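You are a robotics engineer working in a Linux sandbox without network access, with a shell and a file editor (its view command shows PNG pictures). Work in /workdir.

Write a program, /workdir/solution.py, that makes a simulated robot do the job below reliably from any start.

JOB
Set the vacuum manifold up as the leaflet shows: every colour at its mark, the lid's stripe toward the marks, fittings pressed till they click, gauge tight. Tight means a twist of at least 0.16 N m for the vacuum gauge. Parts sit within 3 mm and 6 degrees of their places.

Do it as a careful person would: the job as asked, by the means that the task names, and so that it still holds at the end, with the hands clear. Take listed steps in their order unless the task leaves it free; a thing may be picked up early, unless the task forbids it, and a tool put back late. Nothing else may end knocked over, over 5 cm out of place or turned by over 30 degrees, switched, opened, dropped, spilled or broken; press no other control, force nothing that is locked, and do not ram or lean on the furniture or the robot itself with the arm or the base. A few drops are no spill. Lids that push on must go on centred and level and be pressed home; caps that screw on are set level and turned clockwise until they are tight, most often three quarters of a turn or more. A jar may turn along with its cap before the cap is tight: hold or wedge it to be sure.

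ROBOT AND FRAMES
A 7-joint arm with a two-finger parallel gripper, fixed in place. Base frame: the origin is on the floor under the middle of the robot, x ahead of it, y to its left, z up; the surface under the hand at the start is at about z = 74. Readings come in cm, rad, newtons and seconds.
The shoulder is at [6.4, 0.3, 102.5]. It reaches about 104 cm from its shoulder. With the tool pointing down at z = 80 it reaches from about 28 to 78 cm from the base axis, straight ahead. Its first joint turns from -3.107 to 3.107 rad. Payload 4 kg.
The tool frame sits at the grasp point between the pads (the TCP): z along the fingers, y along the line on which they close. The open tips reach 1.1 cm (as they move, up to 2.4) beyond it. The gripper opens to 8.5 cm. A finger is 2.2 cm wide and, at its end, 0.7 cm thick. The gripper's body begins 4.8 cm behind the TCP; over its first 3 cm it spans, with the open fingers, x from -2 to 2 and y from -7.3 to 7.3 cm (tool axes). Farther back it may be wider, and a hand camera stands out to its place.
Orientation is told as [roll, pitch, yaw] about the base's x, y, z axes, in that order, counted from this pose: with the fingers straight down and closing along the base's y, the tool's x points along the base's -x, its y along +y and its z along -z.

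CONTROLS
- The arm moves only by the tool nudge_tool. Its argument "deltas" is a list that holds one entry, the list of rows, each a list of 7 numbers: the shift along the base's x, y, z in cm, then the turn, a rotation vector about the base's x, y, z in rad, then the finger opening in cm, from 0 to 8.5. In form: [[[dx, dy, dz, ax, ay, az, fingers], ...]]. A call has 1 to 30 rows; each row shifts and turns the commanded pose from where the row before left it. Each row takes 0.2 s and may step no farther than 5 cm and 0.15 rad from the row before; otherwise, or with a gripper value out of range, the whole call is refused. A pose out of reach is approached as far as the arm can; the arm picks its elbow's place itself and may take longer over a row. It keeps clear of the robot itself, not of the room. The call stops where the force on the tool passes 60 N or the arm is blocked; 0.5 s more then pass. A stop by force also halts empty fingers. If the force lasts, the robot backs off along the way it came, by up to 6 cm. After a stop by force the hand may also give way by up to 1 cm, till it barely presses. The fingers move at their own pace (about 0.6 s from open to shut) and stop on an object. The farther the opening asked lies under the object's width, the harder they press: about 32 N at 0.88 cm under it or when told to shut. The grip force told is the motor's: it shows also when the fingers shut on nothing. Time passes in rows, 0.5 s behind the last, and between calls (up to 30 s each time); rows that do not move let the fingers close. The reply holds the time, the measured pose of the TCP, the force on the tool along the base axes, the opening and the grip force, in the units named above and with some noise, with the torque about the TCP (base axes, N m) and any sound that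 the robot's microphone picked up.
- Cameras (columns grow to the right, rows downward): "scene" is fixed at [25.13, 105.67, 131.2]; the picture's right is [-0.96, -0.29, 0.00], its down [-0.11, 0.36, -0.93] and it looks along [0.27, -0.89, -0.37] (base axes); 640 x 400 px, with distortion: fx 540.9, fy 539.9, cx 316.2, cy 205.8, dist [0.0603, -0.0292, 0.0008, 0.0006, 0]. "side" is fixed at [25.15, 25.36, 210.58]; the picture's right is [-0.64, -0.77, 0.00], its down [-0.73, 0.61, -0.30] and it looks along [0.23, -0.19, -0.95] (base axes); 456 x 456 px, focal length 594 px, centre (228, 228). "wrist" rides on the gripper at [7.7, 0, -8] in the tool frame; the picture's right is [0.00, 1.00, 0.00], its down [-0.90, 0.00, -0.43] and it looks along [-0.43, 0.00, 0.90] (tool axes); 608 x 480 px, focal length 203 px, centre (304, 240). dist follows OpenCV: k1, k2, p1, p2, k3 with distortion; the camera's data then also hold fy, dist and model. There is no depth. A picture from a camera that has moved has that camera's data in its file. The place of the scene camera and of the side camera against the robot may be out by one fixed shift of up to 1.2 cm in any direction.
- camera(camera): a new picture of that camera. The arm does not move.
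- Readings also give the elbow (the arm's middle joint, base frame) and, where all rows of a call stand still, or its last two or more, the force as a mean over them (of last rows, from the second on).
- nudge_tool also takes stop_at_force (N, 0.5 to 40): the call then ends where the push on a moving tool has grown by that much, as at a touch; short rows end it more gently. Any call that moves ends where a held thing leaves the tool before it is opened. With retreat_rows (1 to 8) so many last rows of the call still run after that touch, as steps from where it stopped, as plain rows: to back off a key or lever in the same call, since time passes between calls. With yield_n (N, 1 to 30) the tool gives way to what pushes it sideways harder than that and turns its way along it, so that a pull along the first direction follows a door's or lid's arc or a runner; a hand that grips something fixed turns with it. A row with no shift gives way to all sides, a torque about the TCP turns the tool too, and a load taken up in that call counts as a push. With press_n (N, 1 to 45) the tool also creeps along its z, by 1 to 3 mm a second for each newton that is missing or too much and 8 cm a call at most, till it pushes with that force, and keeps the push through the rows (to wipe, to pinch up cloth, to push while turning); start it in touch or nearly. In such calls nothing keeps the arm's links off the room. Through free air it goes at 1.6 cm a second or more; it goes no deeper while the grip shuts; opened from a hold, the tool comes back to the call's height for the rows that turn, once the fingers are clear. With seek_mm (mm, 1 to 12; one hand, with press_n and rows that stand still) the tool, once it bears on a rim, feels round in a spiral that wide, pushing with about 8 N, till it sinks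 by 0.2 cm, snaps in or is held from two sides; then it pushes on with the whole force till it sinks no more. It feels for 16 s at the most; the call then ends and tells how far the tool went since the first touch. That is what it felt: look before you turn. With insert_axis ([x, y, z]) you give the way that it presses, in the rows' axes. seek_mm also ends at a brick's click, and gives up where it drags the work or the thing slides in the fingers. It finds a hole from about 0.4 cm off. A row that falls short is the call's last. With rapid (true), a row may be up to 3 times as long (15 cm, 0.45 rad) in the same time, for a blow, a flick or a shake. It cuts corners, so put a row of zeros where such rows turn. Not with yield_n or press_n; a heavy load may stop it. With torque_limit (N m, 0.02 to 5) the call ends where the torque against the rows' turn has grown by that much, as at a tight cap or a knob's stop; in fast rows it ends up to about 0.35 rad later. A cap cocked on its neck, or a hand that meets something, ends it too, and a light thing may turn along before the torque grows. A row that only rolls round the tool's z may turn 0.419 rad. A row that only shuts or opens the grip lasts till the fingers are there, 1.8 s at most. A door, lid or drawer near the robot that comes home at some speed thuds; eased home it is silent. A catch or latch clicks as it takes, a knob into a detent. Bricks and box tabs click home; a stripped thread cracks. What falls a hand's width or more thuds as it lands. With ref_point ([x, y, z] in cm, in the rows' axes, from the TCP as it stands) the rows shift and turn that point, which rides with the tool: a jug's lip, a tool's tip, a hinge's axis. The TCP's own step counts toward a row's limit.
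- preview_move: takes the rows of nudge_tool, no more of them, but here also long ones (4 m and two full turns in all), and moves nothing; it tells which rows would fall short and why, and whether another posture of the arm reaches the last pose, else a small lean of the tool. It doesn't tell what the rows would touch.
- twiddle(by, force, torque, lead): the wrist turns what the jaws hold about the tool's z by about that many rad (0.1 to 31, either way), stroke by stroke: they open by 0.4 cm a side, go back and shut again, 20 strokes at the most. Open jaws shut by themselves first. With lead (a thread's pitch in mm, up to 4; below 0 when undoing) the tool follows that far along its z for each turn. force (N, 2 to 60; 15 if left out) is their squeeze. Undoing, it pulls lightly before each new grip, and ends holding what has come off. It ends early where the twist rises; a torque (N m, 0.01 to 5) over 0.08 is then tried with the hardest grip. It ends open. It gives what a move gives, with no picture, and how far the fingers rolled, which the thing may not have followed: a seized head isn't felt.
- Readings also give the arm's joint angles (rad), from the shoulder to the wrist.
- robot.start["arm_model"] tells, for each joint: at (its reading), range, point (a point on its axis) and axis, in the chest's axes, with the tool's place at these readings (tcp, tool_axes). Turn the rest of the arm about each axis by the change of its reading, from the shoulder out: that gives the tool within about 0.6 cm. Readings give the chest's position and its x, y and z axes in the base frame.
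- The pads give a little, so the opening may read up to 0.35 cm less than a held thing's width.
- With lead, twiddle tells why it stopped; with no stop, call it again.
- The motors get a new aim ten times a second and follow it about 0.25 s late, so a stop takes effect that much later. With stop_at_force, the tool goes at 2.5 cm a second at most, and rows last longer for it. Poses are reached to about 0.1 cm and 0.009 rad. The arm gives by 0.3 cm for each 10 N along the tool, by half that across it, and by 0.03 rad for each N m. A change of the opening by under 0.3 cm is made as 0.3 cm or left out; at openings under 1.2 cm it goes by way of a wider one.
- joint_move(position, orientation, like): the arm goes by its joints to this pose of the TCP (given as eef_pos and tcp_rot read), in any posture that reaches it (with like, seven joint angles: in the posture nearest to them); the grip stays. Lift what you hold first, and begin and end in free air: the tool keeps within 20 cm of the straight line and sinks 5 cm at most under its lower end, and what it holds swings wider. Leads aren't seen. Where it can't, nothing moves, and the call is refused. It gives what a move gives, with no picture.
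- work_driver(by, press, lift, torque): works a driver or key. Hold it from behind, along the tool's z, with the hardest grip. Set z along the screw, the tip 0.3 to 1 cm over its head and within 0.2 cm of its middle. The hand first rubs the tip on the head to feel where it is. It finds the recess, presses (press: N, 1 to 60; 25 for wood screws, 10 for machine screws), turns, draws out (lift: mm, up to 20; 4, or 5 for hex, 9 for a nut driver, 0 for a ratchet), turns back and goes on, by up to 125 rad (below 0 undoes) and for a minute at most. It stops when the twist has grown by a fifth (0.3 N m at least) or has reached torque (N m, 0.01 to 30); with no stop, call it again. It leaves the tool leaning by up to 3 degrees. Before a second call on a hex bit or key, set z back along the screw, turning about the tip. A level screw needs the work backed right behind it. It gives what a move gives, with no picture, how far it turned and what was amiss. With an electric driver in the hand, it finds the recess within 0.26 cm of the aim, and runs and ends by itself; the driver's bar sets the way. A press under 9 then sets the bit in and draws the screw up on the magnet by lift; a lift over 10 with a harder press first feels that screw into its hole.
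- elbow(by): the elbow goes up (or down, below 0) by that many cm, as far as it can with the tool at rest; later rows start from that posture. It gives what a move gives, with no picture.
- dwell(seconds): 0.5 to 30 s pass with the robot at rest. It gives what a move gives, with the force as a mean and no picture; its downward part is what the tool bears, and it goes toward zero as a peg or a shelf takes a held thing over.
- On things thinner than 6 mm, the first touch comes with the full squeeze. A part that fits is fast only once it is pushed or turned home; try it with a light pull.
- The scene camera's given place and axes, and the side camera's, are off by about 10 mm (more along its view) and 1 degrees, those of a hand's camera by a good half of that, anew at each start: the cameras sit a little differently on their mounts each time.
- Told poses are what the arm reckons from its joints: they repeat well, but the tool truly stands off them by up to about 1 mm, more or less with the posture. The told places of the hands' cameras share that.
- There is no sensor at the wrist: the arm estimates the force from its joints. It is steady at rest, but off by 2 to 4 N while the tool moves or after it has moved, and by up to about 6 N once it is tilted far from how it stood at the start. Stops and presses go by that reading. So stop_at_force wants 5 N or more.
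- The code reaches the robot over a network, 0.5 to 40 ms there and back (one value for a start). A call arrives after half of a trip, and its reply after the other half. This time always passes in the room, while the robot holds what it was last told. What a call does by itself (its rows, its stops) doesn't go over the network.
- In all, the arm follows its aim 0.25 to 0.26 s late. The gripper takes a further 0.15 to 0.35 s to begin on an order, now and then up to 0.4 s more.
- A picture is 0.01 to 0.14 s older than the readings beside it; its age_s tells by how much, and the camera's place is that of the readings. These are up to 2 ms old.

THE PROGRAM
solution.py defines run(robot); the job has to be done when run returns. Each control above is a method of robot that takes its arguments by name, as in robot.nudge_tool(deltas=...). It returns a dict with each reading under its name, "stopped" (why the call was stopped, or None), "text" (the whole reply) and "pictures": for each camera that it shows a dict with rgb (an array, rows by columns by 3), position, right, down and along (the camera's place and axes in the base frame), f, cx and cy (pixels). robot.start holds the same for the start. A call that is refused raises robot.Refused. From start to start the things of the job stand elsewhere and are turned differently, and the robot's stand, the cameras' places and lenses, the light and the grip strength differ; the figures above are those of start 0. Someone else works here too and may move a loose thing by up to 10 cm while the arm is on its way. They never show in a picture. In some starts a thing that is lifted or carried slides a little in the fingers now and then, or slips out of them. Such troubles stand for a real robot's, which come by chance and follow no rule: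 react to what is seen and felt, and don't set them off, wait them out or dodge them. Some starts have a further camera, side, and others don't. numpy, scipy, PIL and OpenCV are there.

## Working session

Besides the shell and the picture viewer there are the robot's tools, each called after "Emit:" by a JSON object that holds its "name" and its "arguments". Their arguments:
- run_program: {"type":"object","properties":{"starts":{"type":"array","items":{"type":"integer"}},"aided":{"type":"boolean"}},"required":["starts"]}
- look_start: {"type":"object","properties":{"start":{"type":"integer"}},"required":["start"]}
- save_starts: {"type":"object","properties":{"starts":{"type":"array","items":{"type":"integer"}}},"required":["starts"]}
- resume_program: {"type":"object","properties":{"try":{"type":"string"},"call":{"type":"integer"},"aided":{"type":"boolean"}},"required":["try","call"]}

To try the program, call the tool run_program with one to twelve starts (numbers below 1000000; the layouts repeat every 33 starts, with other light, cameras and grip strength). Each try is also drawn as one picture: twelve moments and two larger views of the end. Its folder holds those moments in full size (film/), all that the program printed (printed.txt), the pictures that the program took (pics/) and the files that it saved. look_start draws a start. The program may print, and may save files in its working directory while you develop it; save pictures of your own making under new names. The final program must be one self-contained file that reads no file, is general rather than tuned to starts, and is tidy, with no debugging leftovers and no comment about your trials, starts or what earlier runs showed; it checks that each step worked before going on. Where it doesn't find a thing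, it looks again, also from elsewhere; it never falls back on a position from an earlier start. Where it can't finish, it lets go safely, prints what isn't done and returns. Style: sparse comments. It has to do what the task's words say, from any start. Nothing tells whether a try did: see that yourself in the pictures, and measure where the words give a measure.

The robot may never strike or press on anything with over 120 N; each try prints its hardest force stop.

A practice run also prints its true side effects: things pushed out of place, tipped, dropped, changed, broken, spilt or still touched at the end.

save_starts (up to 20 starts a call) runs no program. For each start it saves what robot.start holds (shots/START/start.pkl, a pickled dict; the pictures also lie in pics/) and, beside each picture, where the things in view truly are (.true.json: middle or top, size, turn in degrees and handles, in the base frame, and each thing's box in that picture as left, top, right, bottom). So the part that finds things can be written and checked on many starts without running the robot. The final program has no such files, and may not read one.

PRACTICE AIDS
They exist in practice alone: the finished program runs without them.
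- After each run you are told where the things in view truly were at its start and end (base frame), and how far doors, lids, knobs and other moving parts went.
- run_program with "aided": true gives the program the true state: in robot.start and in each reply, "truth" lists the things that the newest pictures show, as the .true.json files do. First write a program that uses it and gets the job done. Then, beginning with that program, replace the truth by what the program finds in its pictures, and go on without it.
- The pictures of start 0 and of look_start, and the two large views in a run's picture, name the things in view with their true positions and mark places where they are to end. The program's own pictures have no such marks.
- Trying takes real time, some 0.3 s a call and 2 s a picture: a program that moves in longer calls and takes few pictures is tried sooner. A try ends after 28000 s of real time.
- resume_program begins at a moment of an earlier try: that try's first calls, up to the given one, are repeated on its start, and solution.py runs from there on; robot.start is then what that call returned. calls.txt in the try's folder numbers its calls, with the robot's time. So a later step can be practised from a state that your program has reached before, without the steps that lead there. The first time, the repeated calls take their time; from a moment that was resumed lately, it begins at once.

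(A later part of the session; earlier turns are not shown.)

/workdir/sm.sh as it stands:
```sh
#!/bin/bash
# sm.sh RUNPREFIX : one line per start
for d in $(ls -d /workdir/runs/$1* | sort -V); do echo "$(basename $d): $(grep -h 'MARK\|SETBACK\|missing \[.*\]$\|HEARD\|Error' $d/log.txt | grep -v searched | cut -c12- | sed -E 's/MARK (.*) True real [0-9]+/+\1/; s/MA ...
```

```bash
cd /workdir; ./sm.sh 036; grep -v "  look" runs/036_start70/log.txt | awk '$1>=330' | head -90 | cut -c1-170
```

```text
036_start46: S 134 missing [] +gauge +rack +redT +yT +gT +bT +pT +lid ~snap +redS ~snap +bS ~snap +pS ~snap +plug !it slides in the fingers !the held thing left the tool ~snap +yS ~snap +gS ~snap +pC ~snap +yC ~snap +gC ~snap +redC !the held thing left the tool ~snap +bC MARK end real 2048  [2048s]
036_start52: S 130 missing ['pS'] +gauge +rack +redT +yT +gT +bT +pT +lid ~snap +redS ~snap +bS ~snap +plug ~snap +yS !the grip is not right !not found ~snap +gS 2x!not found FAIL(pS) ~snap +redC !the fingers met something ~snap +gC ~snap +bC ~snap +yC FAIL(pC) MARK end real 2728  [2728s]
036_start59: S 133 missing [] +gauge +rack +redT +yT +gT +bT +pT +lid ~snap +redS ~snap +yS !it does not go in ~thud ~snap +gS ~snap +pS ~snap +bS ~snap +plug ~snap +redC ~snap +yC ~snap +gC ~snap +pC ~snap +bC MARK end real 2555  [2555s]
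036_start61: S 135 missing [] +gauge +rack +redT +yT +gT +bT +pT +lid ~snap +gS ~snap +plug ~snap +redS ~snap +yS ~snap +bS ~snap +pS ~snap +yC ~snap +gC ~snap +bC ~snap +pC ~snap +redC MARK end real 2023  [2023s]
036_start66: !Traceback (most recent call last): S 146 missing [] +gauge +rack +redT +yT +gT +bT +pT +lid ~snap +redS ~snap +yS ~snap +plug ~snap +gS ~snap +bS ~snap +pS ~snap +redC ~snap +pC ~snap +yC !not found ~snap +bC ~snap +gC MARK end real 2374  [2374s]
036_start70: S 103 missing ['lid', 'yC', 'gC', 'yS', 'bS'] +gauge +rack +redT +yT +gT +bT +pT 3x!not found FAIL(lid) MARK end real 1124  [1124s]
036_start89: S 126 missing [] !the held thing left the tool +gauge +rack +redT +yT +gT +bT +pT !the held thing left the tool +lid ~snap +yS ~snap +gS ~snap +pS ~snap +plug ~snap +redS ~snap +bS ~snap +gC ~snap +yC !the held thing left the tool ~snap +bC ~snap +pC ~snap +redC MARK end real 2997  [2997s]
 339   652   tank 0.32 [ 0.03 -0.02 -0.  ]
 355   686   tank 0.33 [ 0.15 -0.04 -0.  ]
 355   686   SETBACK not found
 357   702 lid trouble 2.6
 373   718   tank 0.31 [ 0.   -0.03 -0.  ]
 389   750   tank 0.34 [-0.13 -0.14 -0.  ]
 405   783   tank 0.30 [ 0.07 -0.03 -0.  ]
 421   815   tank 0.32 [ 0.1   0.03 -0.  ]
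 421   815   SETBACK not found
 423   830 lid trouble 4.8
 433   839   refit lid 0.42 98 [0.83 0.13 0.01]
 433   839   searched ['lid'] missing ['lid']
 449   855   tank 0.39 [-0.1   0.05  0.  ]
 465   886   tank 0.36 [-0.09 -0.04  0.  ]
 481   917   tank 0.34 [ 0.06  0.12 -0.  ]
 481   917   SETBACK not found
 483   934 MARK lid False real 1117
 486   944 MARK end real 1124
```

```bash
cd /workdir; cat runs/036_start70/log.txt | awk '$1<=60 || ($1>=240 && $1<=340)' | cut -c1-170 | awk '/  look/{printf "%s ", $NF; next}{print}' | head -70
```

```text
0 1 2 3 4   13    24 calibrated 5 mad 0.21 [61.17  8.26 74.  ] [ 8.1   0.53 -7.85] [0.35 0.18 0.32 0.2  0.3 ]
5 6 7 8 9 10   25    50 calibrated 6 mad 0.30 [61.17  8.25 74.03] [ 8.12  0.53 -7.74] [0.48 0.32 0.53 0.35 0.25 0.27]
  25    50 MARK survey real 103
  25    50 missing ['lid', 'yellow column', 'green column', 'yellow stopcock', 'blue stopcock']
  25    50 gauge trouble 0.2
11 12   29    79   refit lid tray 0.14 595 [-0.16  0.11 -0.  ]
  29    79   refit gauge 0.72 521 [-0.37  0.29  0.2 ]
  29    79   searched ['lid tray', 'yellow column', 'green column', 'yellow stopcock', 'blue stopcock'] missing ['lid tray', 'yellow column', 'green column', 'yellow stop
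  29    79   at [ 42.95 -32.43  74.91] [0. 0. 1.] yaw -0.0 merit 0.72 seat [61.17 -7.75 80.6 ]
  29    79   grip cost 0.00 open 5.25 lean 0 [0.   0.   4.25] axis [ 0.  0. -1.] tried 1
13   33    91   last look 0.57 176 aside 0.20, all 0.68 [0.02 0.16 0.2 ]
  36    94   at grip [ 0.02  0.   -0.04] [ 0.4 -1.2  2.2] None
  37    96   shut 4.16 of 4.15 29.5 [-0.5 -0.8  0.9] None
14   40    98   hold firm 0.61 153 [ 0.    0.16 -0.01  0.    0.    0.   -0.    0.   -0.  ] slid 0.66 [ 0.01  0.17 -0.11  0.01  0.02  0.   -0.    0.   -0.  ]
15   43   109   hold firm 0.62 152 [-0.    0.   -0.01  0.    0.    0.   -0.   -0.   -0.  ] slid 0.63 [ 0.    0.   -0.07  0.01  0.01 -0.    0.   -0.   -0.  ]
  43   109   sight tank 0.74 361 [-0.13 -0.01 -0.06  0.02]
  43   109   hover error [-0.24 -0.13 -1.39 -0.   -0.   -0.  ]
16   45   110   hold firm 0.55 151 [ 0. -0. -0.  0.  0.  0. -0. -0. -0.] slid 0.56 [ 0.01 -0.   -0.03  0.    0.01  0.   -0.   -0.   -0.  ]
  45   110   sight tank 0.71 328 [-0.05 -0.02 -0.05  0.01]
  45   110   hover error [-0.06 -0.02  0.07 -0.   -0.01  0.  ]
  47   111   over [-0.01  0.02  0.98] tilt [-0.1  0.1] F [-0.9  0.4 -0.5]
  48   113   lowered [ 0.02 -0.06  0.45] tilt [-0.   0.2] F [-0.1  1.7  1. ] True
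  49   116   push 6 {'seek_mm': 2.0} {'stopped': 'stopped in row 2: it sank and bears again, or is held from two sides; the commanded pose is now the measured one', 'the 
  49   116   sought [-0.1  -0.06 -0.14] tilt [ 0.3 -0.2] F [0.2 2.2 1.3]
  53   120 gauge trouble 0.4
17 18   58   124   refit gauge 0.76 485 [ 0.01 -0.13 -0.01]
  58   124   searched ['yellow column', 'green column', 'yellow stopcock', 'blue stopcock'] missing ['yellow column', 'green column', 'yellow stopcock', 'blue stopcock']
  58   124   at [60.96 -7.82 80.45] [0. 0. 1.] yaw -45.4 merit 0.76 seat [61.   -7.77 80.6 ]
 242   494   at grip [-0.01  0.02  0.04] [-1.4  0.2  0.4] None
 243   495   shut 1.56 of 1.56 29.8 [-1.5  0.2  0.4] None
59  246   497   hold firm 0.55 76 [-0.01  0.11  0.   -0.   -0.    0.    0.    0.    0.  ] slid 0.60 [-0.    0.11  0.09 -0.01  0.    0.   -0.    0.    0.  ]
60  249   506   hold firm 0.65 76 [ 0.01  0.04  0.   -0.    0.    0.   -0.    0.   -0.  ] slid 0.68 [ 0.02  0.05  0.08  0.    0.   -0.    0.    0.    0.  ]
 249   506   sight tank 0.42 177 [-0.03 -0.1  -0.   -0.19]
 249   506   sight rack 0.32 242 [-0.03 -0.05  0.01  0.02]
 249   506   hover error [-0.09  0.07 -1.07  0.   -0.   -0.  ]
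 251   508   over [0.01 0.03 2.67] tilt [0.1 0.1] F [ 0.7 -1.   2. ]
 252   511   lowered [0.03 0.02 0.64] tilt [0.1 0.1] F [ 0.6 -0.6  1.5] False
 254   513   down [ 0.02  0.04 -0.07] tilt [0.1 0.1] F [-0.6 -0.9  5.7] False
 258   518 purple tube trouble 0.4
61 62  263   522   refit purple tube 0.76 219 [-0.03  0.07  0.02]
 263   522   searched ['green column'] missing ['green column']
 263   522   at [61.06 -0.   75.53] [ 0. -0.  1.] yaw -179.9 merit 0.76 seat [61.04 -0.06 75.58]
 263   522 MARK purple tube True real 619
 263   522 lid trouble 0.2
63 64 65 66 67  273   535   tank 0.36 [-0.09 -0.2  -0.  ]
68 69  277   553   refit lid 0.72 660 [-0.12  0.18  0.02]
 277   553   refit lid tray 0.69 473 [-0.1   0.15 -0.  ]
 277   553   at [ 55.1  -31.66  75.08] [0. 0. 1.] yaw -81.6 merit 0.72 seat [61.16  8.19 83.6 ]
 277   553   grip cost 0.00 open 6.90 lean 0 [0.   0.   2.71] axis [ 0.  0. -1.] tried 1
70  281   559   last look 0.83 339 aside 0.16, all 0.52 [0.11 0.03 0.  ]
 284   562   at grip [-0.02  0.07 -0.07] [0.1 0.1 0.5] None
 285   564   shut 5.80 of 5.80 29.7 [ 0.4  0.3 -0.6] None
71  288   566   hold firm 0.76 319 [ 0.08  0.16  0.02 -0.   -0.01 -0.    0.    0.   -0.  ] slid 0.76 [ 0.1   0.15  0.04 -0.   -0.   -0.    0.    0.    0.  ]
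72  290   568   tank 0.79 [ 0.05  0.22 -0.  ]
73  292   571   hold firm 0.63 321 [-0.03  0.01 -0.   -0.    0.01  0.   -0.    0.    0.  ] slid 0.63 [-0.03  0.01  0.01 -0.    0.01  0.   -0.    0.    0.  ]
 292   571   sight tank 0.00 0 0
 292   571   hover error [ 0.13 -0.01 -1.17 -0.01  0.    0.  ]
 294   573   over [-0.04  0.01  1.15] tilt [0.3 0.1] F [-1.6  0.3 -1.8]
 295   575   lowered [-0.05 -0.    0.4 ] tilt [ 0.3 -0.2] F [-0.6 -0.4  0.3] True
 296   582   push 6 {'seek_mm': 3.0} {'stopped': 'stopped in row 2: it sank and bears again, or is held from two sides; the commanded pose is now the measured one', 'the 
 296   582   sought [-0.03  0.1  -0.06] tilt [-1.2  0.7] F [ 1.  -0.2 -0.4]
 297   584   push 12 {} {'stopped': None}
 297   584   pressed 12 [-0.03  0.12 -0.07] tilt [-1.1  0.7] F [-2.1 -0.9 10.1]
 298   586   push 3 {} {'stopped': None}
 298   586   eased [-0.03  0.12 -0.06] tilt [-1.3  0.7] F [ 0.3 -0.4  1. ]
 302   590 lid trouble 0.4
74 75  307   595   refit lid 0.58 659 [-0.12  0.08  0.05]
 307   595   searched ['lid'] missing ['lid']
76 77 78 79 80 81 82 83  323   617   tank 0.41 [-0.08 -0.05 -0.  ]
84 85 86 87 88 89 90 91  339   652   tank 0.32 [ 0.03 -0.02 -0.  ]
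```

View /workdir/runs/036_start70/film.png

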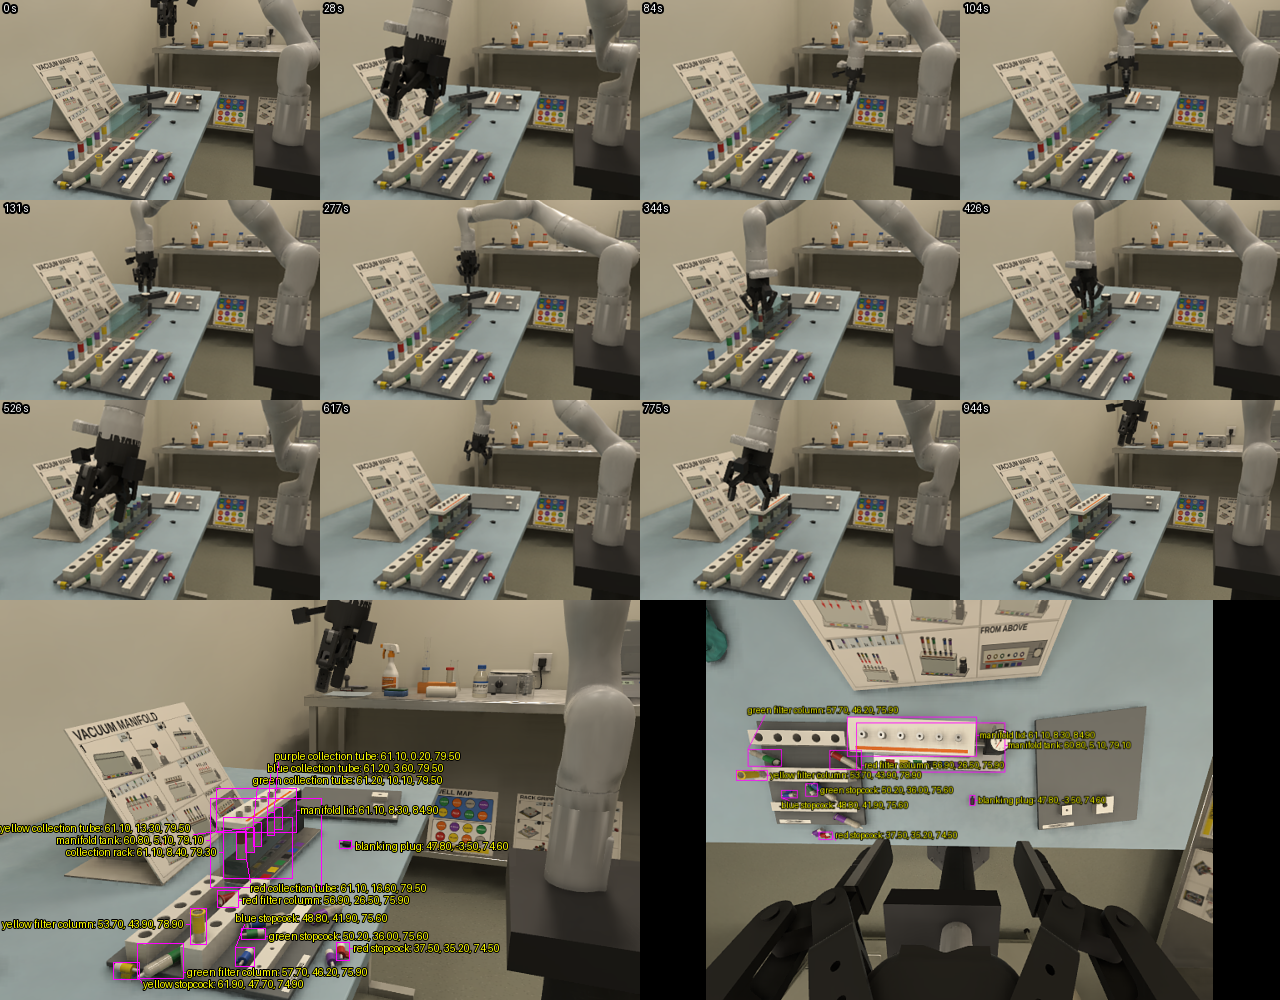

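```bash
cd /workdir; sed -n 1,110p src/f_find.py; cat dev/cal.py; grep -h calibrated runs/036*/log.txt
```

```text
# ---------------------------------------------------------------- finding things

def blobs(view, kind, least=6):
    """Picture centres and areas of the patches of one kind of surface."""
    mask = ((view.share(kind) > 127) & (view.free > 0)).astype(np.uint8)
    _, _, stats, centres = cv2.connectedComponentsWithStats(mask)
    keep = np.nonzero(stats[1:, 4] >= least)[0] + 1
    return centres[keep], stats[keep, 4]


def find_tank(views):
    guesses = []
    for view in views:
        spots = {c: view.on_plane(blobs(view, c)[0], TABLE + MARK_Z) for c in COLOURS}
        x = dict(zip(ORDER, PLACES))
        for a, b in combinations(COLOURS, 2):
            for p in spots[a]:
                for q in spots[b][np.abs(np.linalg.norm(spots[b] - p, axis=1) / (x[b] - x[a]) - 1) < 0.12]:
                    pose = flat((p + q) / 2, heading(q - p)) * Pose((-(x[a] + x[b]) / 2, -MARK_Y, -MARK_Z))
                    miss = [np.linalg.norm(spots[c] - pose((x[c], MARK_Y, MARK_Z)), axis=1).min(initial=1.0) for c in COLOURS]
                    guesses.append((sum(miss), pose, view))
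    fits = [fit_flat(MARKS, pose, [view], reaches=(5, 3, 2)) for _, pose, view in sorted(guesses, key=lambda g: g[0])[:6]]
    best = max(fits, key=lambda f: f.score * min(f.count, 100), default=None)
    return best.pose if best and best.score > 0.35 else None


def calibrate(lens, tank, views):
    """Refines the camera's place on the tool, and the tank's pose, from views of the marks. Gives that pose, and whether the views agree."""
    for _ in range(3):
        seen = []
        for view in views:
            own = fit_flat(MARKS, tank, [view], rise=0.5, spin=0.05, reaches=(12, 8, 5, 3, 2))
            points, uv, normal, owner = outline(MARKS, own.pose, view)
            if own.score > 0.4 and len(uv) > 40:
                offset, strength = find_edges(MARKS, view, uv, normal, owner, 2.5)
                k = strength > 0.5
                seen.append((view, points[k], (uv + normal * offset[:, None])[k], normal[k], np.c_[PLACES[owner[k]], np.full((k.sum(), 2), (MARK_Y, MARK_Z))]))

        def solve(x):
            return MOUNT * Pose(x[:3], turn(x[3:6])), tank.moved(np.r_[x[6:9], 0, 0, x[9]])

        def misses(x):
            mount, pose = solve(x)
            out = [x[:3] / 0.6, x[3:6] / 0.01, x[10:] / 0.05, [(pose.p[2] - TABLE) / 0.02]]
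            for view, points, uv, normal, middle in seen:
                points = middle + (points - middle) * (1 + x[10], 1 + x[11], 1)
                out.append(((view.project(pose(points), view.tool * mount)[0] - uv) * normal).sum(1))
            return out

        result = least_squares(lambda x: np.concatenate(misses(x)), np.zeros(12), loss="soft_l1", f_scale=0.5)
        errors = [np.abs(miss).mean() for miss in misses(result.x)[4:]]
        lens.mount, tank = solve(result.x)
        for view in views:
            view.draw_gripper()
    log('calibrated', len(seen), 'mad %.2f' % np.median(np.abs(result.fun)), tank.p, lens.mount.p, np.array(errors))  #DBG
    return tank + (TABLE - tank.p[2]) * Z, len(seen) > max(2, len(views) - 2) and max(errors) < 0.9


def consensus(views, kind, points, blur=0.0, least=1, blockers=()):
    """How well the views that see each point agree on a kind of surface there; nan where too few see it."""
    total, count = np.zeros(points.shape[:-1]), np.zeros(points.shape[:-1])
    for view in views:
        image = view.share(kind)
        if blur:
            image = cv2.GaussianBlur(image, (0, 0), blur * view.f / max(view.eye.p[2] - TABLE - 2, 8))
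        seen = view.sees(points, blockers)
        total += look_up(image, view.project(points)[0]) * seen / 255
        count += seen
    return np.where(count >= least, total / np.maximum(count, 1), np.nan)


class Ground:
    """The table top as the views show it: how far it extends, and where it is bare."""

    def __init__(self, views):
        cells = lattice(np.arange(20.0, 112), np.arange(-90.0, 85), [TABLE])[:, :, 0]
        bare = (np.nan_to_num(consensus(views, "table", cells)) > 0.55).astype(np.uint8)
        _, labels, stats, _ = cv2.connectedComponentsWithStats(cv2.morphologyEx(bare, cv2.MORPH_OPEN, np.ones((3, 3), np.uint8)))
        self.bare = cells[(labels > 0) & (stats[labels, 4] > 0.1 * stats[1:, 4].max())]
        self.edges = ConvexHull(self.bare[:, :2]).equations

    def margin(self, points):
        return -(points[..., :2] @ self.edges[:, :2].T + self.edges[:, 2]).max(-1)


def sweep(thing, views, area, ground, blockers=()):
    """The best few places for a large flat thing within an area (x0, x1, y0, y1)."""
    cells = lattice(np.arange(area[0] - 14, area[1] + 14, 0.5), np.arange(area[2] - 14, area[3] + 14, 0.5), [TABLE])[:, :, 0]
    on_table = ground.margin(cells) > -1.5
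    maps = {(kind, z): np.where(on_table, np.nan_to_num(consensus(views, kind, cells + z * Z, blockers=blockers), nan=0.25), kind == "table").astype(np.float32)
            for kind, z in {probe[:2] for probe in thing.probes}}
    best = []
    for yaw in deg(np.arange(-thing.facing, thing.facing, 5)):
        score = 0
        for kind, z, weight, points in thing.probes:
            offsets = np.round(points @ turn(Z * yaw)[:2, :2].T * 2).astype(int)
            r = np.abs(offsets).max()
            kernel = np.zeros((2 * r + 1, 2 * r + 1), np.float32)
            np.add.at(kernel, tuple((offsets + r).T), weight / len(points))
            score = score + cv2.filter2D(maps[kind, z], -1, kernel, borderType=cv2.BORDER_CONSTANT)
        score = np.where(on_table & (cells[..., 0] > area[0]), score, -9)
        at = np.unravel_index(score.argmax(), score.shape)
        best.append((score[at], flat(cells[at] + thing.floor * Z, yaw)))
    return [pose for _, pose in sorted(best, key=lambda b: -b[0])[:6]]


def unexplained(view, kind, solids, ground):
    """The view's patches of one kind, without the room beyond the table and without the given solids."""
    rows, columns = view.free.shape
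    pixels = lattice(np.arange(1.5, rows, 4), np.arange(1.5, columns, 4))[..., ::-1]
from rl import *
import lib
lib.log=log
for run in sorted(os.listdir('../runs')):
    if not any(run.startswith(a) for a in sys.argv[1:]): continue
    r=Run(run); L=open(r.d+'/log.txt').read().split('\n'); ks=[int(L[i-1].split()[-1]) for i,l in enumerate(L) if 'calibrated' in l]
    r.lens.mount=MOUNT; V=[r.view(k) for k in range(ks[0]+1)]; t=find_tank(V[:1]) or find_tank(V[:2])
    print(run,[None if find_tank([v]) is None else round(np.linalg.norm(find_tank([v]).p-t.p),1) for v in V])
    t,ok=calibrate(r.lens,t,V); t,ok2=calibrate(r.lens,t,V+[r.view(ks[-1])]); print(ok,ok2)
  13    21 calibrated 5 mad 0.19 [62.54 -5.69 73.95] [ 7.95 -0.22 -7.79] [0.24 0.21 0.22 0.26 0.21]
  25    50 calibrated 6 mad 0.24 [62.56 -5.7  73.98] [ 7.77 -0.17 -7.78] [0.39 0.25 0.37 0.32 0.29 0.26]
  13    26 calibrated 5 mad 0.15 [ 71.75 -10.77  73.98] [ 7.98  0.47 -7.42] [0.16 0.14 0.18 0.16 0.16]
  25    50 calibrated 6 mad 0.16 [ 71.75 -10.77  73.98] [ 8.    0.44 -7.42] [0.16 0.15 0.25 0.22 0.15 0.18]
  13    23 calibrated 5 mad 0.13 [ 66.8  -11.43  73.94] [ 7.8  -0.22 -7.32] [0.15 0.11 0.19 0.15 0.18]
  29    54 calibrated 6 mad 0.17 [ 66.8  -11.42  73.94] [ 7.87 -0.24 -7.3 ] [0.2  0.18 0.25 0.24 0.17 0.16]
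  13    23 calibrated 5 mad 0.16 [53.54  2.99 74.02] [ 7.94 -0.65 -8.21] [0.17 0.18 0.23 0.17 0.25]
  26    54 calibrated 6 mad 0.22 [53.56  3.09 74.01] [ 8.06 -0.68 -8.19] [0.18 0.23 0.31 0.32 0.25 0.25]
  23    40 calibrated 5 mad 0.19 [63.76 -7.23 74.21] [ 8.   -0.3  -9.48] [0.19 0.21 0.19 0.23 0.23]
  36    72 calibrated 6 mad 0.30 [63.75 -7.23 74.2 ] [ 8.2  -0.5  -9.47] [0.37 0.42 0.32 0.28 0.42 0.26]
  13    24 calibrated 5 mad 0.21 [61.17  8.26 74.  ] [ 8.1   0.53 -7.85] [0.35 0.18 0.32 0.2  0.3 ]
  25    50 calibrated 6 mad 0.30 [61.17  8.25 74.03] [ 8.12  0.53 -7.74] [0.48 0.32 0.53 0.35 0.25 0.27]
  13    23 calibrated 5 mad 0.17 [70.72 -6.22 73.87] [ 7.84  0.06 -7.87] [0.18 0.19 0.26 0.2  0.17]
  25    50 calibrated 6 mad 0.21 [70.72 -6.23 73.89] [ 7.82  0.04 -7.84] [0.23 0.21 0.39 0.23 0.22 0.23]
```

```bash
cd /workdir/dev; python3 rl.py 036_start70 3 0.85 240 - 0:11 1:11 2:11 3:11 4:11 10:11 74:75 75:75
```

```text
(no output)
```

View /workdir/v/a.png

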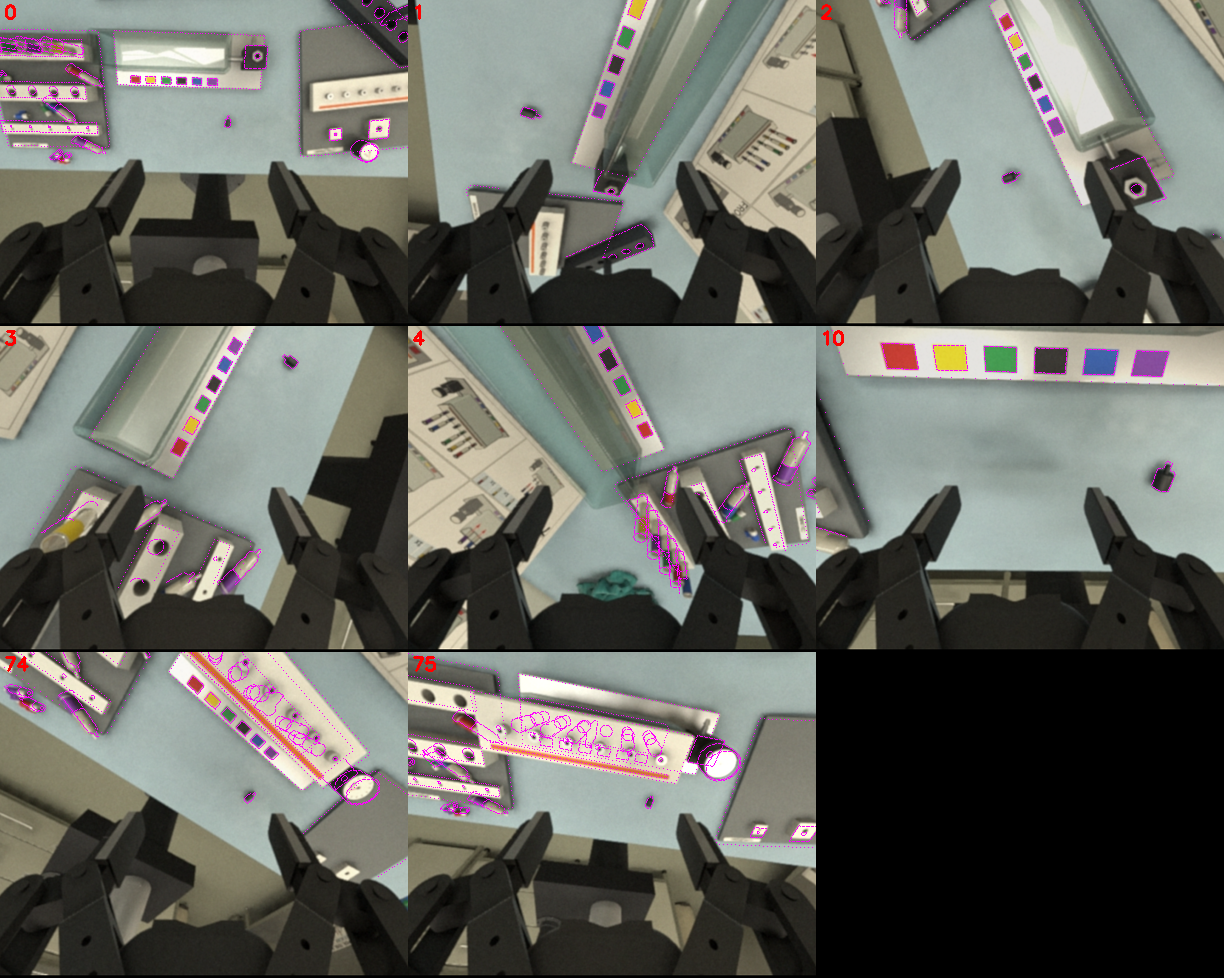

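```bash
cd /workdir; sed -n '/^class Shape/,$p' src/c_vision.py; sed -n 110,250p src/f_find.py
```

```text
class Shape:
    """A convex piece of a model: a solid, or a patch on one that shows from the side its normal points to."""

    def __init__(self, points, kind, normal=None, on=None, weight=1.0):
        self.points, self.kind, self.normal, self.on, self.weight = np.array(points, float), kind, normal, on, weight
        self.centre = self.points.mean(0)


def drum(kind, z0, z1, r0, r1=None, x=0.0, **more):
    return Shape(np.r_[ring(r0, z0, x), ring(r1 or r0, z1, x)], kind, **more)


def outline(model, pose, view, spacing=2.0, blockers=()):
    """Points on the visible edges of a model, with their picture normals and the shape each belongs to."""
    eye = view.eye
    local = pose.inv()(eye.p)
    drawn = []
    for k, shape in enumerate(model):
        if shape.normal is not None and unit(local - shape.centre) @ shape.normal < 0.12:
            continue
        uv, depth = view.project(pose(shape.points), eye)
        if depth.min() < 1:
            continue
        order = cv2.convexHull(uv.astype(np.float32), returnPoints=False).ravel()
        if len(order) < 3:
            continue
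        a = uv[order]
        side = np.roll(a, -1, 0) - a
        length = np.linalg.norm(side, axis=1) + 1e-9
        normal = np.c_[side[:, 1], -side[:, 0]] / length[:, None]
        base = shape if shape.on is None else model[shape.on]
        far = np.linalg.norm(base.centre - local) - (shape.on is not None) * 1e-3 * (k + 1)
        drawn.append((far, k, order, a, normal, length, depth[order]))
    out = []
    for far, k, order, a, normal, length, depth in drawn:
        shape = model[k]
        if shape.weight == 0:
            continue
        ends = np.cumsum(length)
        n = int(np.clip(ends[-1] / spacing, 8, 140))
        s = (np.arange(n) + 0.5) * ends[-1] / n
        i = np.searchsorted(ends, s)
        j = (i + 1) % len(a)
        t = 1 - (ends[i] - s) / length[i]
        uv = a[i] + (a[j] - a[i]) * t[:, None]
        t = (t * depth[i] / (t * depth[i] + (1 - t) * depth[j]))[:, None]
        points = shape.points[order[i]] * (1 - t) + shape.points[order[j]] * t
        keep = np.ones(n, bool)
        for far2, k2, _, a2, normal2, _, _ in drawn:
            if k2 != k and (far2 < far or model[k2].kind == shape.kind):
                if model[k2].on == k or shape.on == k2:
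                    continue
                reach = ((uv + 0.5 * normal[i]) @ normal2.T - (a2 * normal2).sum(1)).max(1)
                keep &= reach > (1.0 if far2 < far else 0.0)
        out.append((points[keep], uv[keep], normal[i][keep], np.full(keep.sum(), k)))
    if not out:
        return np.zeros((0, 3)), np.zeros((0, 2)), np.zeros((0, 2)), np.zeros(0, int)
    out = [np.concatenate(column) for column in zip(*out)]
    keep = view.sees(pose(out[0]), blockers)
    return tuple(column[keep] for column in out)


def find_edges(model, view, uv, normal, owner, reach):
    """For each outline point, the offset along its normal to the best edge, and that edge's strength."""
    steps = np.arange(-reach - 2, reach + 2.01, 0.5)
    line = uv[:, None] + steps[None, :, None] * normal[:, None]
    rgb = look_up(view.rgb, line)
    slope = rgb[:, 2:] - rgb[:, :-2]
    size = np.linalg.norm(slope, axis=2) / (0.25 + (rgb[:, 2:] + rgb[:, :-2]).mean(2) / 2)
    size = size[:, 3:-3]
    rise = (rgb[:, 8:] - rgb[:, :-8]).mean(2)
    match = np.ones_like(size)
    kinds = np.array([shape.kind for shape in model])[owner]
    for kind in set(kinds):
        rows = kinds == kind
        if kind in ("darker", "lighter"):
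            match[rows] = rise[rows] * (1 if kind == "darker" else -1) > 0
        elif kind != "any":
            share = view.match(kind, line[rows])
            inner, outer = share[:, :-8], share[:, 8:]
            match[rows] = inner * (1 - outer * (1.0 if kind in HUES else 0.6))
            if kind == "dark":
                match[rows] *= rise[rows] > 0
            elif kind == "pale":
                match[rows] = 0.35 + 0.65 * match[rows]
    steps = steps[4:-4]
    peak = np.zeros(size.shape, bool)
    peak[:, 1:-1] = (size[:, 1:-1] >= size[:, :-2]) & (size[:, 1:-1] > size[:, 2:])
    strength = np.tanh(size / 0.12) * match * peak
    best = np.argmax((strength + 0.1 * size * (strength > 0.2)) * np.exp(-0.5 * (steps / reach) ** 2), 1).clip(1, len(steps) - 2)
    rows = np.arange(len(uv))
    a, b, c = size[rows, best - 1], size[rows, best], size[rows, best + 1]
    return steps[best] + 0.5 * np.clip(0.5 * (a - c) / np.minimum(a - 2 * b + c, -1e-6), -1, 1), strength[rows, best]


class Fit:
    """A model's pose, the share of its outline that lies on picture edges, and how much outline was seen."""

    def __init__(self, pose, score, count, x=np.zeros(7)):
        self.pose, self.score, self.edges, self.count, self.x = pose, score, score, count, x


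def fit(model, place, sigma, views, reaches=(4, 3, 2, 1.5), blockers=(), spacing=2.0, play=1e-3):
    """Fits the parameters x of place(x) -> Pose, each held near 0 by its sigma, to the edges in the views.
    Each picture may be shifted by about `play` pixels, as the cameras' places are not exact."""
    n, sigma = len(sigma), np.r_[sigma, np.full(2 * len(views), play)]
    x = np.zeros(len(sigma))
    weights = np.array([shape.weight for shape in model])
    for reach in reaches:
        pose = place(x[:n])
        shifted = [place(x[:n] + d * 1e-4) for d in np.eye(n)]
        J, offset, strength, weight = [], [], [], []
        for k, view in enumerate(views):
            points, uv, normal, owner = outline(model, pose, view, spacing, blockers)
            if not len(uv):
                continue
            own = slice(n + 2 * k, n + 2 * k + 2)
            o, s = find_edges(model, view, uv + x[own], normal, owner, reach)
            base = view.project(pose(points))[0]
            rows = np.zeros((len(uv), len(x)))
            rows[:, :n], rows[:, own] = np.stack([((view.project(q(points))[0] - base) * normal).sum(1) * 1e4 for q in shifted], 1), normal
            J.append(rows), offset.append(o), strength.append(s), weight.append(weights[owner])
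        if not J:
            return Fit(pose, 0.0, 0)
        J, offset, strength, weight = (np.concatenate(c) for c in (J, offset, strength, weight))
        step = np.zeros(len(x))
        for scale in (reach, reach / 2, reach / 3):
            w = weight * strength / (1 + ((offset - J @ step) / scale) ** 2) ** 2 * 0.5
            H = J.T @ (J * w[:, None]) + np.diag(sigma ** -2)
            step = np.linalg.solve(H, J.T @ (w * offset) - x / sigma ** 2)
        x = x + step
    near = np.exp(-0.5 * ((offset - J @ step) / 0.8) ** 2)
    return Fit(place(x[:n]), float((weight * strength * near).sum() / weight.sum()), len(offset), x)


def fit_flat(model, pose, views, shift=1.0, rise=0.01, spin=0.1, **more):
    return fit(model, pose.moved, [shift, shift, rise, 1e-4, 1e-4, spin], views, **more)


def fit_free(model, pose, views, pivot, shift=0.6, tilt=0.3, spin=0.3, **more):
    """Fits all six freedoms, in the model's own axes and about its point `pivot`."""
    before, after = pose * Pose(pivot), Pose(-np.asarray(pivot, float))
    return fit(model, lambda x: before * Pose(x[:3], turn(x[3:])) * after, [shift] * 3 + [tilt, tilt, spin], views, **more)



    pixels = lattice(np.arange(1.5, rows, 4), np.arange(1.5, columns, 4))[..., ::-1]
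    mask = cv2.resize(((ground.margin(view.on_plane(pixels, TABLE)) > 0) | (kind in HUES)).astype(np.uint8), (columns, rows))
    for solid in solids:
        uv, depth = view.project(solid.pose(corners(-solid.half - 0.25, solid.half + 0.25)))
        if depth.max() > 1:
            cv2.fillConvexPoly(mask, cv2.convexHull(np.clip(uv, -3e4, 3e4).astype(np.int32)), 0)
    rest = copy(view)
    rest.free = view.free * mask
    rest.maps = {kind: view.share(kind) * rest.free}
    return rest


def seeds(views, kind, area, ground, taken, blockers, blur, count):
    """Points in space where the views agree on a patch of one kind of surface."""
    step, height = (0.6, 9.5 if kind in HUES else 6.5) if area[3] - area[2] > 45 else (0.45, 21)
    points = lattice(np.arange(area[0], area[1], step), np.arange(area[2], area[3], step), TABLE + np.arange(0.6, height, step)).reshape(-1, 3)
    points = points[(ground.margin(points) > -1.5) & (np.hypot(points[:, 0], points[:, 1]) < REACH)]
    points = points[np.nan_to_num(consensus(views, kind, points, blur, 2)) > 0.12]
    for solid in taken:
        points = points[solid.distance(points) > 0.15]
    score = np.nan_to_num(consensus(views, kind, points, blur, 2, blockers))
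    if kind not in HUES:
        score -= np.nan_to_num(consensus(views, kind, points, 3 * blur, 2, blockers)) * 0.7
    score *= 1 - 1 / np.maximum(sum(view.sees(points, blockers) for view in views), 1)
    out = []
    while len(out) < count and score.max(initial=0) > 0.08:
        out.append(points[score.argmax()])
        score[np.linalg.norm((points - out[-1]) * (1, 1, 0.5), axis=1) < 1.2 + blur] = 0
    return out


def best_views(views, point, blockers=(), count=3):
    """The nearest views that see a point."""
    views = sorted((v for v in views if v.sees(point[None], blockers)[0]), key=lambda v: np.linalg.norm(v.eye.p - point))
    return views[:count]


def in_the_way(blockers, views, point, radius):
    around = point + np.r_[corners([-radius] * 3, [radius] * 3) * 0.7, np.eye(3) * radius, -np.eye(3) * radius, [(0, 0, 0)]]
    return [box for box in blockers if any(box.hides(around, view.eye.p).any() for view in views) or box.distance(point) < radius]


def fit_lying(thing, pose, views, shift=0.6, **more):
    middle = pose(thing.pivot)
    return fit(thing.model, lambda x: flat(middle + (*x[:2], 0), x[2]) * Pose(-middle) * pose * flat((0, 0, 0), x[3]), [shift, shift, 0.3, thing.spin], views, **more)


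def refine(thing, pose, views, blockers=(), reaches=(4, 3, 2, 1.5)):
    if isinstance(thing, (PartsTray, LidTray, Tank)):
        return fit_flat(thing.model, pose, views, reaches=reaches, blockers=blockers)

    def fitted(start, steps, **more):
        return fit_free(thing.model, start, views, thing.pivot, spin=thing.spin, reaches=steps, blockers=blockers, **more)

    result = fitted(pose, reaches)
    if len(reaches) < 3:
        return result
    loose = dict(shift=1e-3, play=1.5) if thing.keys else {}
    if thing.keys:
        result = fitted(result.pose, (3, 2, 1.5), **loose)
    if between(result.pose.R[:, 2], Z) < 0.06:
        plumb = thing.plumb(result.pose)
        floors = [z for z in (TABLE, TABLE + TRAY_TOP) if abs(plumb.p[2] - z) < 0.35 and not thing.keys]
        if floors:
            plumb = fit_flat(thing.model, plumb + (floors[0] - plumb.p[2]) * Z, views, rise=0.02, reaches=reaches[-3:], blockers=blockers)
        else:
            plumb = fitted(plumb, reaches[-3:], tilt=1e-4, **loose)
        result = plumb if plumb.score > 0.87 * result.score else result
    elif thing.keys and abs(result.pose.R[2, 2]) < 0.55:
        middle = result.pose(thing.pivot)
        laid = thing.laid(result.pose, TABLE + TRAY_TOP * (middle[2] > TABLE + thing.radius + 0.6))
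        if abs(laid(thing.pivot)[2] - middle[2]) < 0.5:
            lying = fit_lying(thing, laid, views, reaches=(5, 3, 2), blockers=blockers)
            lying = fit_lying(thing, lying.pose, views, 1e-3, reaches=(3, 2, 1.5), blockers=blockers, play=1.5)
            result = lying if lying.score > (0.88 + 0.25 * between(laid.R[:, 2], result.pose.R[:, 2])) * result.score else result
    if thing.keys:
        result.like = likeness(thing, result.pose.p[None], result.pose.R[None, :, 2], views, blockers, 0.05)[0]  #DBG
        result.score = np.sqrt(result.edges * ramp(likeness(thing, result.pose.p[None], result.pose.R[None, :, 2], views, blockers, 0.05)[0], 0.6, 0.95))
    return result


def along_row(thing, result, views, blockers=()):
    """A fit of the lid or rack, or a better one a few holes farther along."""
    others = [refine(thing, result.pose * Pose((3.3 * k, 0, 0)), views, blockers, (5, 3, 2, 1.5)) for k in (-2, -1, 1, 2) if result.score < 1.4 * thing.least]
    return max([result] + others, key=merit)


def merit(result):
    return result.score * min(1, result.count / 50) if result.pose.p[2] > TABLE - 1 else 0


def likeness(thing, origins, axes, views, blockers, doubt=1.0):
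    """For many poses of a round thing, how well its colours are seen on it and are absent beside it."""
    total, weight = np.zeros(len(origins)), 1e-6
    for view in views:
        ray = view.eye.p - origins - thing.pivot[2] * axes
        side = np.cross(axes, ray)
        angle = np.round(np.arctan2(np.linalg.norm(side, axis=1), (axes * ray).sum(1)) / SIGHT_ANGLES[1]).astype(int)
        side /= np.linalg.norm(side, axis=1, keepdims=True) + 1e-9
        frames = np.stack([np.cross(side, axes), side, axes], 1)
        for kind, wanted, local, weights in thing.samples:
            points = origins[:, None] + local @ frames
            seen = view.sees(points, blockers) * weights[angle]
            share = view.match(kind, view.project(points)[0])
            unseen = doubt * (weights[angle] - seen + 0.15 * weights.max(0)).sum(1)
            total = total + (seen * np.where(wanted, share, 1 - share)).sum(1) + 0.62 * unseen
            weight = weight + seen.sum(1) + unseen
    return total / weight


def guess_at(thing, seed, key, views, blockers):
    """Likely poses of a round thing that has its point `key` near the seed, with their likeness."""
    axes = np.array([level(yaw) * np.cos(deg(pitch)) + Z * np.sin(deg(pitch)) for pitch in thing.pitches
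                     for yaw in np.arange(0, 2 * PI, PI / 12 if abs(pitch) < 90 else 7)])
    middles = np.tile(seed, (len(axes), 1))
    rng = np.random.default_rng(0)
    for spread, keep, brood in ((1.0, 16, 12), (0.7, 10, 30), (0.35, 6, 30)):
        middles, axes = np.repeat(middles, brood, 0), np.repeat(axes, brood, 0)
        shake = rng.normal(size=(2, len(axes), 3)) * spread * (np.arange(len(axes)) % brood > 0)[:, None]
        middles, axes = middles + 0.3 * shake[0], axes + 0.12 * shake[1]
        axes /= np.linalg.norm(axes, axis=1, keepdims=True)
        origins = middles - key[2] * axes
        score = likeness(thing, origins, axes, views, blockers) - (np.minimum(origins[:, 2], middles[:, 2] - thing.radius / 2) < TABLE - 0.2)
        chosen = []
        while len(chosen) < keep:
            chosen.append((score.max(), score.argmax()))
            score = np.where(axes @ axes[chosen[-1][1]] > np.cos(0.3), score - 1, score)
        middles, axes = middles[[k for _, k in chosen]], axes[[k for _, k in chosen]]
    guesses = [(s, Pose(m - key[2] * a, align(Z, a + 1e-6 * X))) for (s, _), m, a in zip(chosen, middles, axes)]
    standing = [(s, pose) for s, pose in guesses[3:] if pose.R[2, 2] > 0.95 and s > guesses[0][0] - 0.06]
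    return [(s, pose) for s, pose in guesses[:3] if s > guesses[0][0] - 0.04] + standing[:1]


def fit_at(thing, seed, key, views, blockers, poses=None):
    """The best fit of a small thing that has its point `key` near the seed."""
    views = best_views(views, seed + 0.4 * Z, blockers, 4)
    if len(views) < 2:
        return Fit(Pose(), 0, 0)
    blockers = in_the_way(blockers, views, seed, thing.length * 0.7)
    poses = poses or [pose for _, pose in guess_at(thing, seed, key, views, blockers)]
    rolls = [Pose(R=turn(Z * a)) for a in np.arange(0, 6.2, PI / 3 if thing.spin > 0.1 else 7)]
```

```bash
cd /workdir; grep -v "  look" runs/036_start52/log.txt | grep -n -i "purple stopcock" | cut -c1-190 | head -40
```

```text
4:  35    58 missing ['purple stopcock']
8:  39    91   searched ['purple stopcock'] missing ['purple stopcock']
25:  67   132   searched ['purple stopcock'] missing ['purple stopcock']
37:  87   285   searched ['purple stopcock'] missing ['purple stopcock']
55: 117   332   searched ['purple stopcock'] missing ['purple stopcock']
63: 121   336   searched ['purple stopcock'] missing ['purple stopcock']
83: 150   372   searched ['purple stopcock'] missing ['purple stopcock']
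89: 154   375   searched ['purple stopcock'] missing ['purple stopcock']
109: 183   415   searched ['purple stopcock'] missing ['purple stopcock']
117: 187   419   searched ['purple stopcock'] missing ['purple stopcock']
133: 215   465   searched ['purple stopcock'] missing ['purple stopcock']
140: 219   469   searched ['purple stopcock'] missing ['purple stopcock']
156: 247   509   searched ['purple stopcock'] missing ['purple stopcock']
161: 251   514   searched ['purple stopcock'] missing ['purple stopcock']
181: 281   561   searched ['purple stopcock'] missing ['purple stopcock']
187: 285   567   searched ['purple stopcock'] missing ['purple stopcock']
206: 314   608   searched ['purple stopcock'] missing ['purple stopcock']
214: 318   613   searched ['purple stopcock'] missing ['purple stopcock']
231: 349   651   searched ['purple stopcock'] missing ['purple stopcock']
254: 375   686   searched ['purple stopcock'] missing ['purple stopcock']
271: 406   726   searched ['purple stopcock'] missing ['purple stopcock']
292: 434   760   searched ['purple stopcock'] missing ['purple stopcock']
313: 477   821   searched ['purple stopcock'] missing ['purple stopcock']
329: 497   849   searched ['purple stopcock'] missing ['purple stopcock']
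337: 520   889   searched ['purple stopcock'] missing ['purple stopcock']
356: 547   924   searched ['purple stopcock'] missing ['purple stopcock']
375: 572   958   searched ['purple stopcock'] missing ['purple stopcock']
382: 582   980 purple stopcock trouble 0.2
395: 701  1210   searched ['purple stopcock'] missing ['purple stopcock']
403: 723  1237   searched ['purple stopcock'] missing ['purple stopcock']
418: 749  1280   searched ['purple stopcock'] missing ['purple stopcock']
434: 770  1312 purple stopcock trouble 2.4
444: 885  1520 purple stopcock trouble 4.6
455: 983  1705   refit purple stopcock 0.42 153 [-0.34  0.11 -0.13]
456: 983  1705   searched ['purple column', 'purple stopcock'] missing ['purple stopcock']
458: 985  1709 MARK purple stopcock False real 2038
464: 989  1714   searched ['purple stopcock'] missing ['purple stopcock']
483:1018  1759   searched ['purple stopcock'] missing ['purple stopcock']
506:1048  1811   searched ['purple stopcock'] missing ['purple stopcock']
514:1061  1866   searched ['yellow column', 'purple stopcock'] missing ['purple stopcock']
```

```bash
cd /workdir; cat runs/036_start52/log.txt | awk '$1<=40 || ($1>=880 && $1<=990)' | cut -c1-170 | awk '/  look/{printf "%s ", $NF; next}{print}' | head -40; python3 - <<'E'
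import cv2
im=cv2.imread('/workdir/runs/036_start52/film.png'); print(im.shape); cv2.imwrite('/workdir/v/b.png',im[600:])
E
```

```text
0 1 2 3 4   13    26 calibrated 5 mad 0.15 [ 71.75 -10.77  73.98] [ 7.98  0.47 -7.42] [0.16 0.14 0.18 0.16 0.16]
5 6 7 8 9 10   25    50 calibrated 6 mad 0.16 [ 71.75 -10.77  73.98] [ 8.    0.44 -7.42] [0.16 0.15 0.25 0.22 0.15 0.18]
11 12 13 14 15   35    58 MARK survey real 130
  35    58 missing ['purple stopcock']
  35    58 gauge trouble 0.2
16 17   39    91   refit lid tray 0.60 565 [-0.08  0.12 -0.01]
  39    91   refit gauge 0.74 522 [-0.02  0.09  0.05]
  39    91   searched ['purple stopcock'] missing ['purple stopcock']
  39    91   at [ 54.15 -43.75  75.05] [-0. -0.  1.] yaw -0.0 merit 0.74 seat [ 71.61 -26.77  80.6 ]
  39    91   grip cost 0.00 open 5.25 lean 0 [0.   0.   4.25] axis [ 0.  0. -1.] tried 1
244 245  883  1507   tank 0.71 [ 0.01  0.07 -0.  ]
 883  1507   SETBACK not found
 885  1520 purple stopcock trouble 4.6
246 247 248 249 250  895  1533   tank 0.78 [ 0.    0.14 -0.  ]
251 252 253 254 255 256 257 258 259  913  1560   tank 0.71 [ 0.04  0.1  -0.01]
260 261 262 263 264  923  1582   tank 0.76 [ 0.03  0.02 -0.01]
265 266 267 268 269 270 271 272 273  941  1613   tank 0.72 [ 0.03  0.08 -0.01]
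274 275 276 277 278  951  1636   tank 0.72 [-0.02  0.04 -0.01]
279 280 281 282 283 284 285 286 287  969  1664   tank 0.69 [ 0.01  0.1  -0.01]
288 289 290 291 292  979  1688   tank 0.76 [ 0.02  0.07 -0.  ]
293 294  983  1705   refit parts tray 0.59 62 [-0.04  0.05  0.  ]
 983  1705   refit red column 0.51 68 [-0.03  0.04 -0.01]
 983  1705   refit purple column 0.00 404 [ 0.17 -0.17 -0.31]
 983  1705   refit purple stopcock 0.42 153 [-0.34  0.11 -0.13]
 983  1705   searched ['purple column', 'purple stopcock'] missing ['purple stopcock']
 983  1705   SETBACK not found
 985  1709 MARK purple stopcock False real 2038
 985  1709 red column trouble 0.2
295 296  989  1714   refit parts tray 0.44 288 [-0.02  0.05 -0.  ]
 989  1714   refit red column 0.75 380 [0. 0. 0.]
 989  1714   refit yellow column 0.67 236 [-0.03 -0.01  0.  ]
 989  1714   refit purple column 0.69 284 [ 0.04 -0.09  0.  ]
 989  1714   searched ['purple stopcock'] missing ['purple stopcock']
 989  1714   at [51.38  8.07 75.75] [0.27 0.96 0.04] yaw -15.1 merit 0.75 seat [71.66 -2.56 87.86]
 989  1714   grip cost 1.38 open 1.85 lean 64 [-0.7  -1.36  6.19] axis [-0.42 -0.   -0.91] tried 1
(1000, 1280, 3)
```

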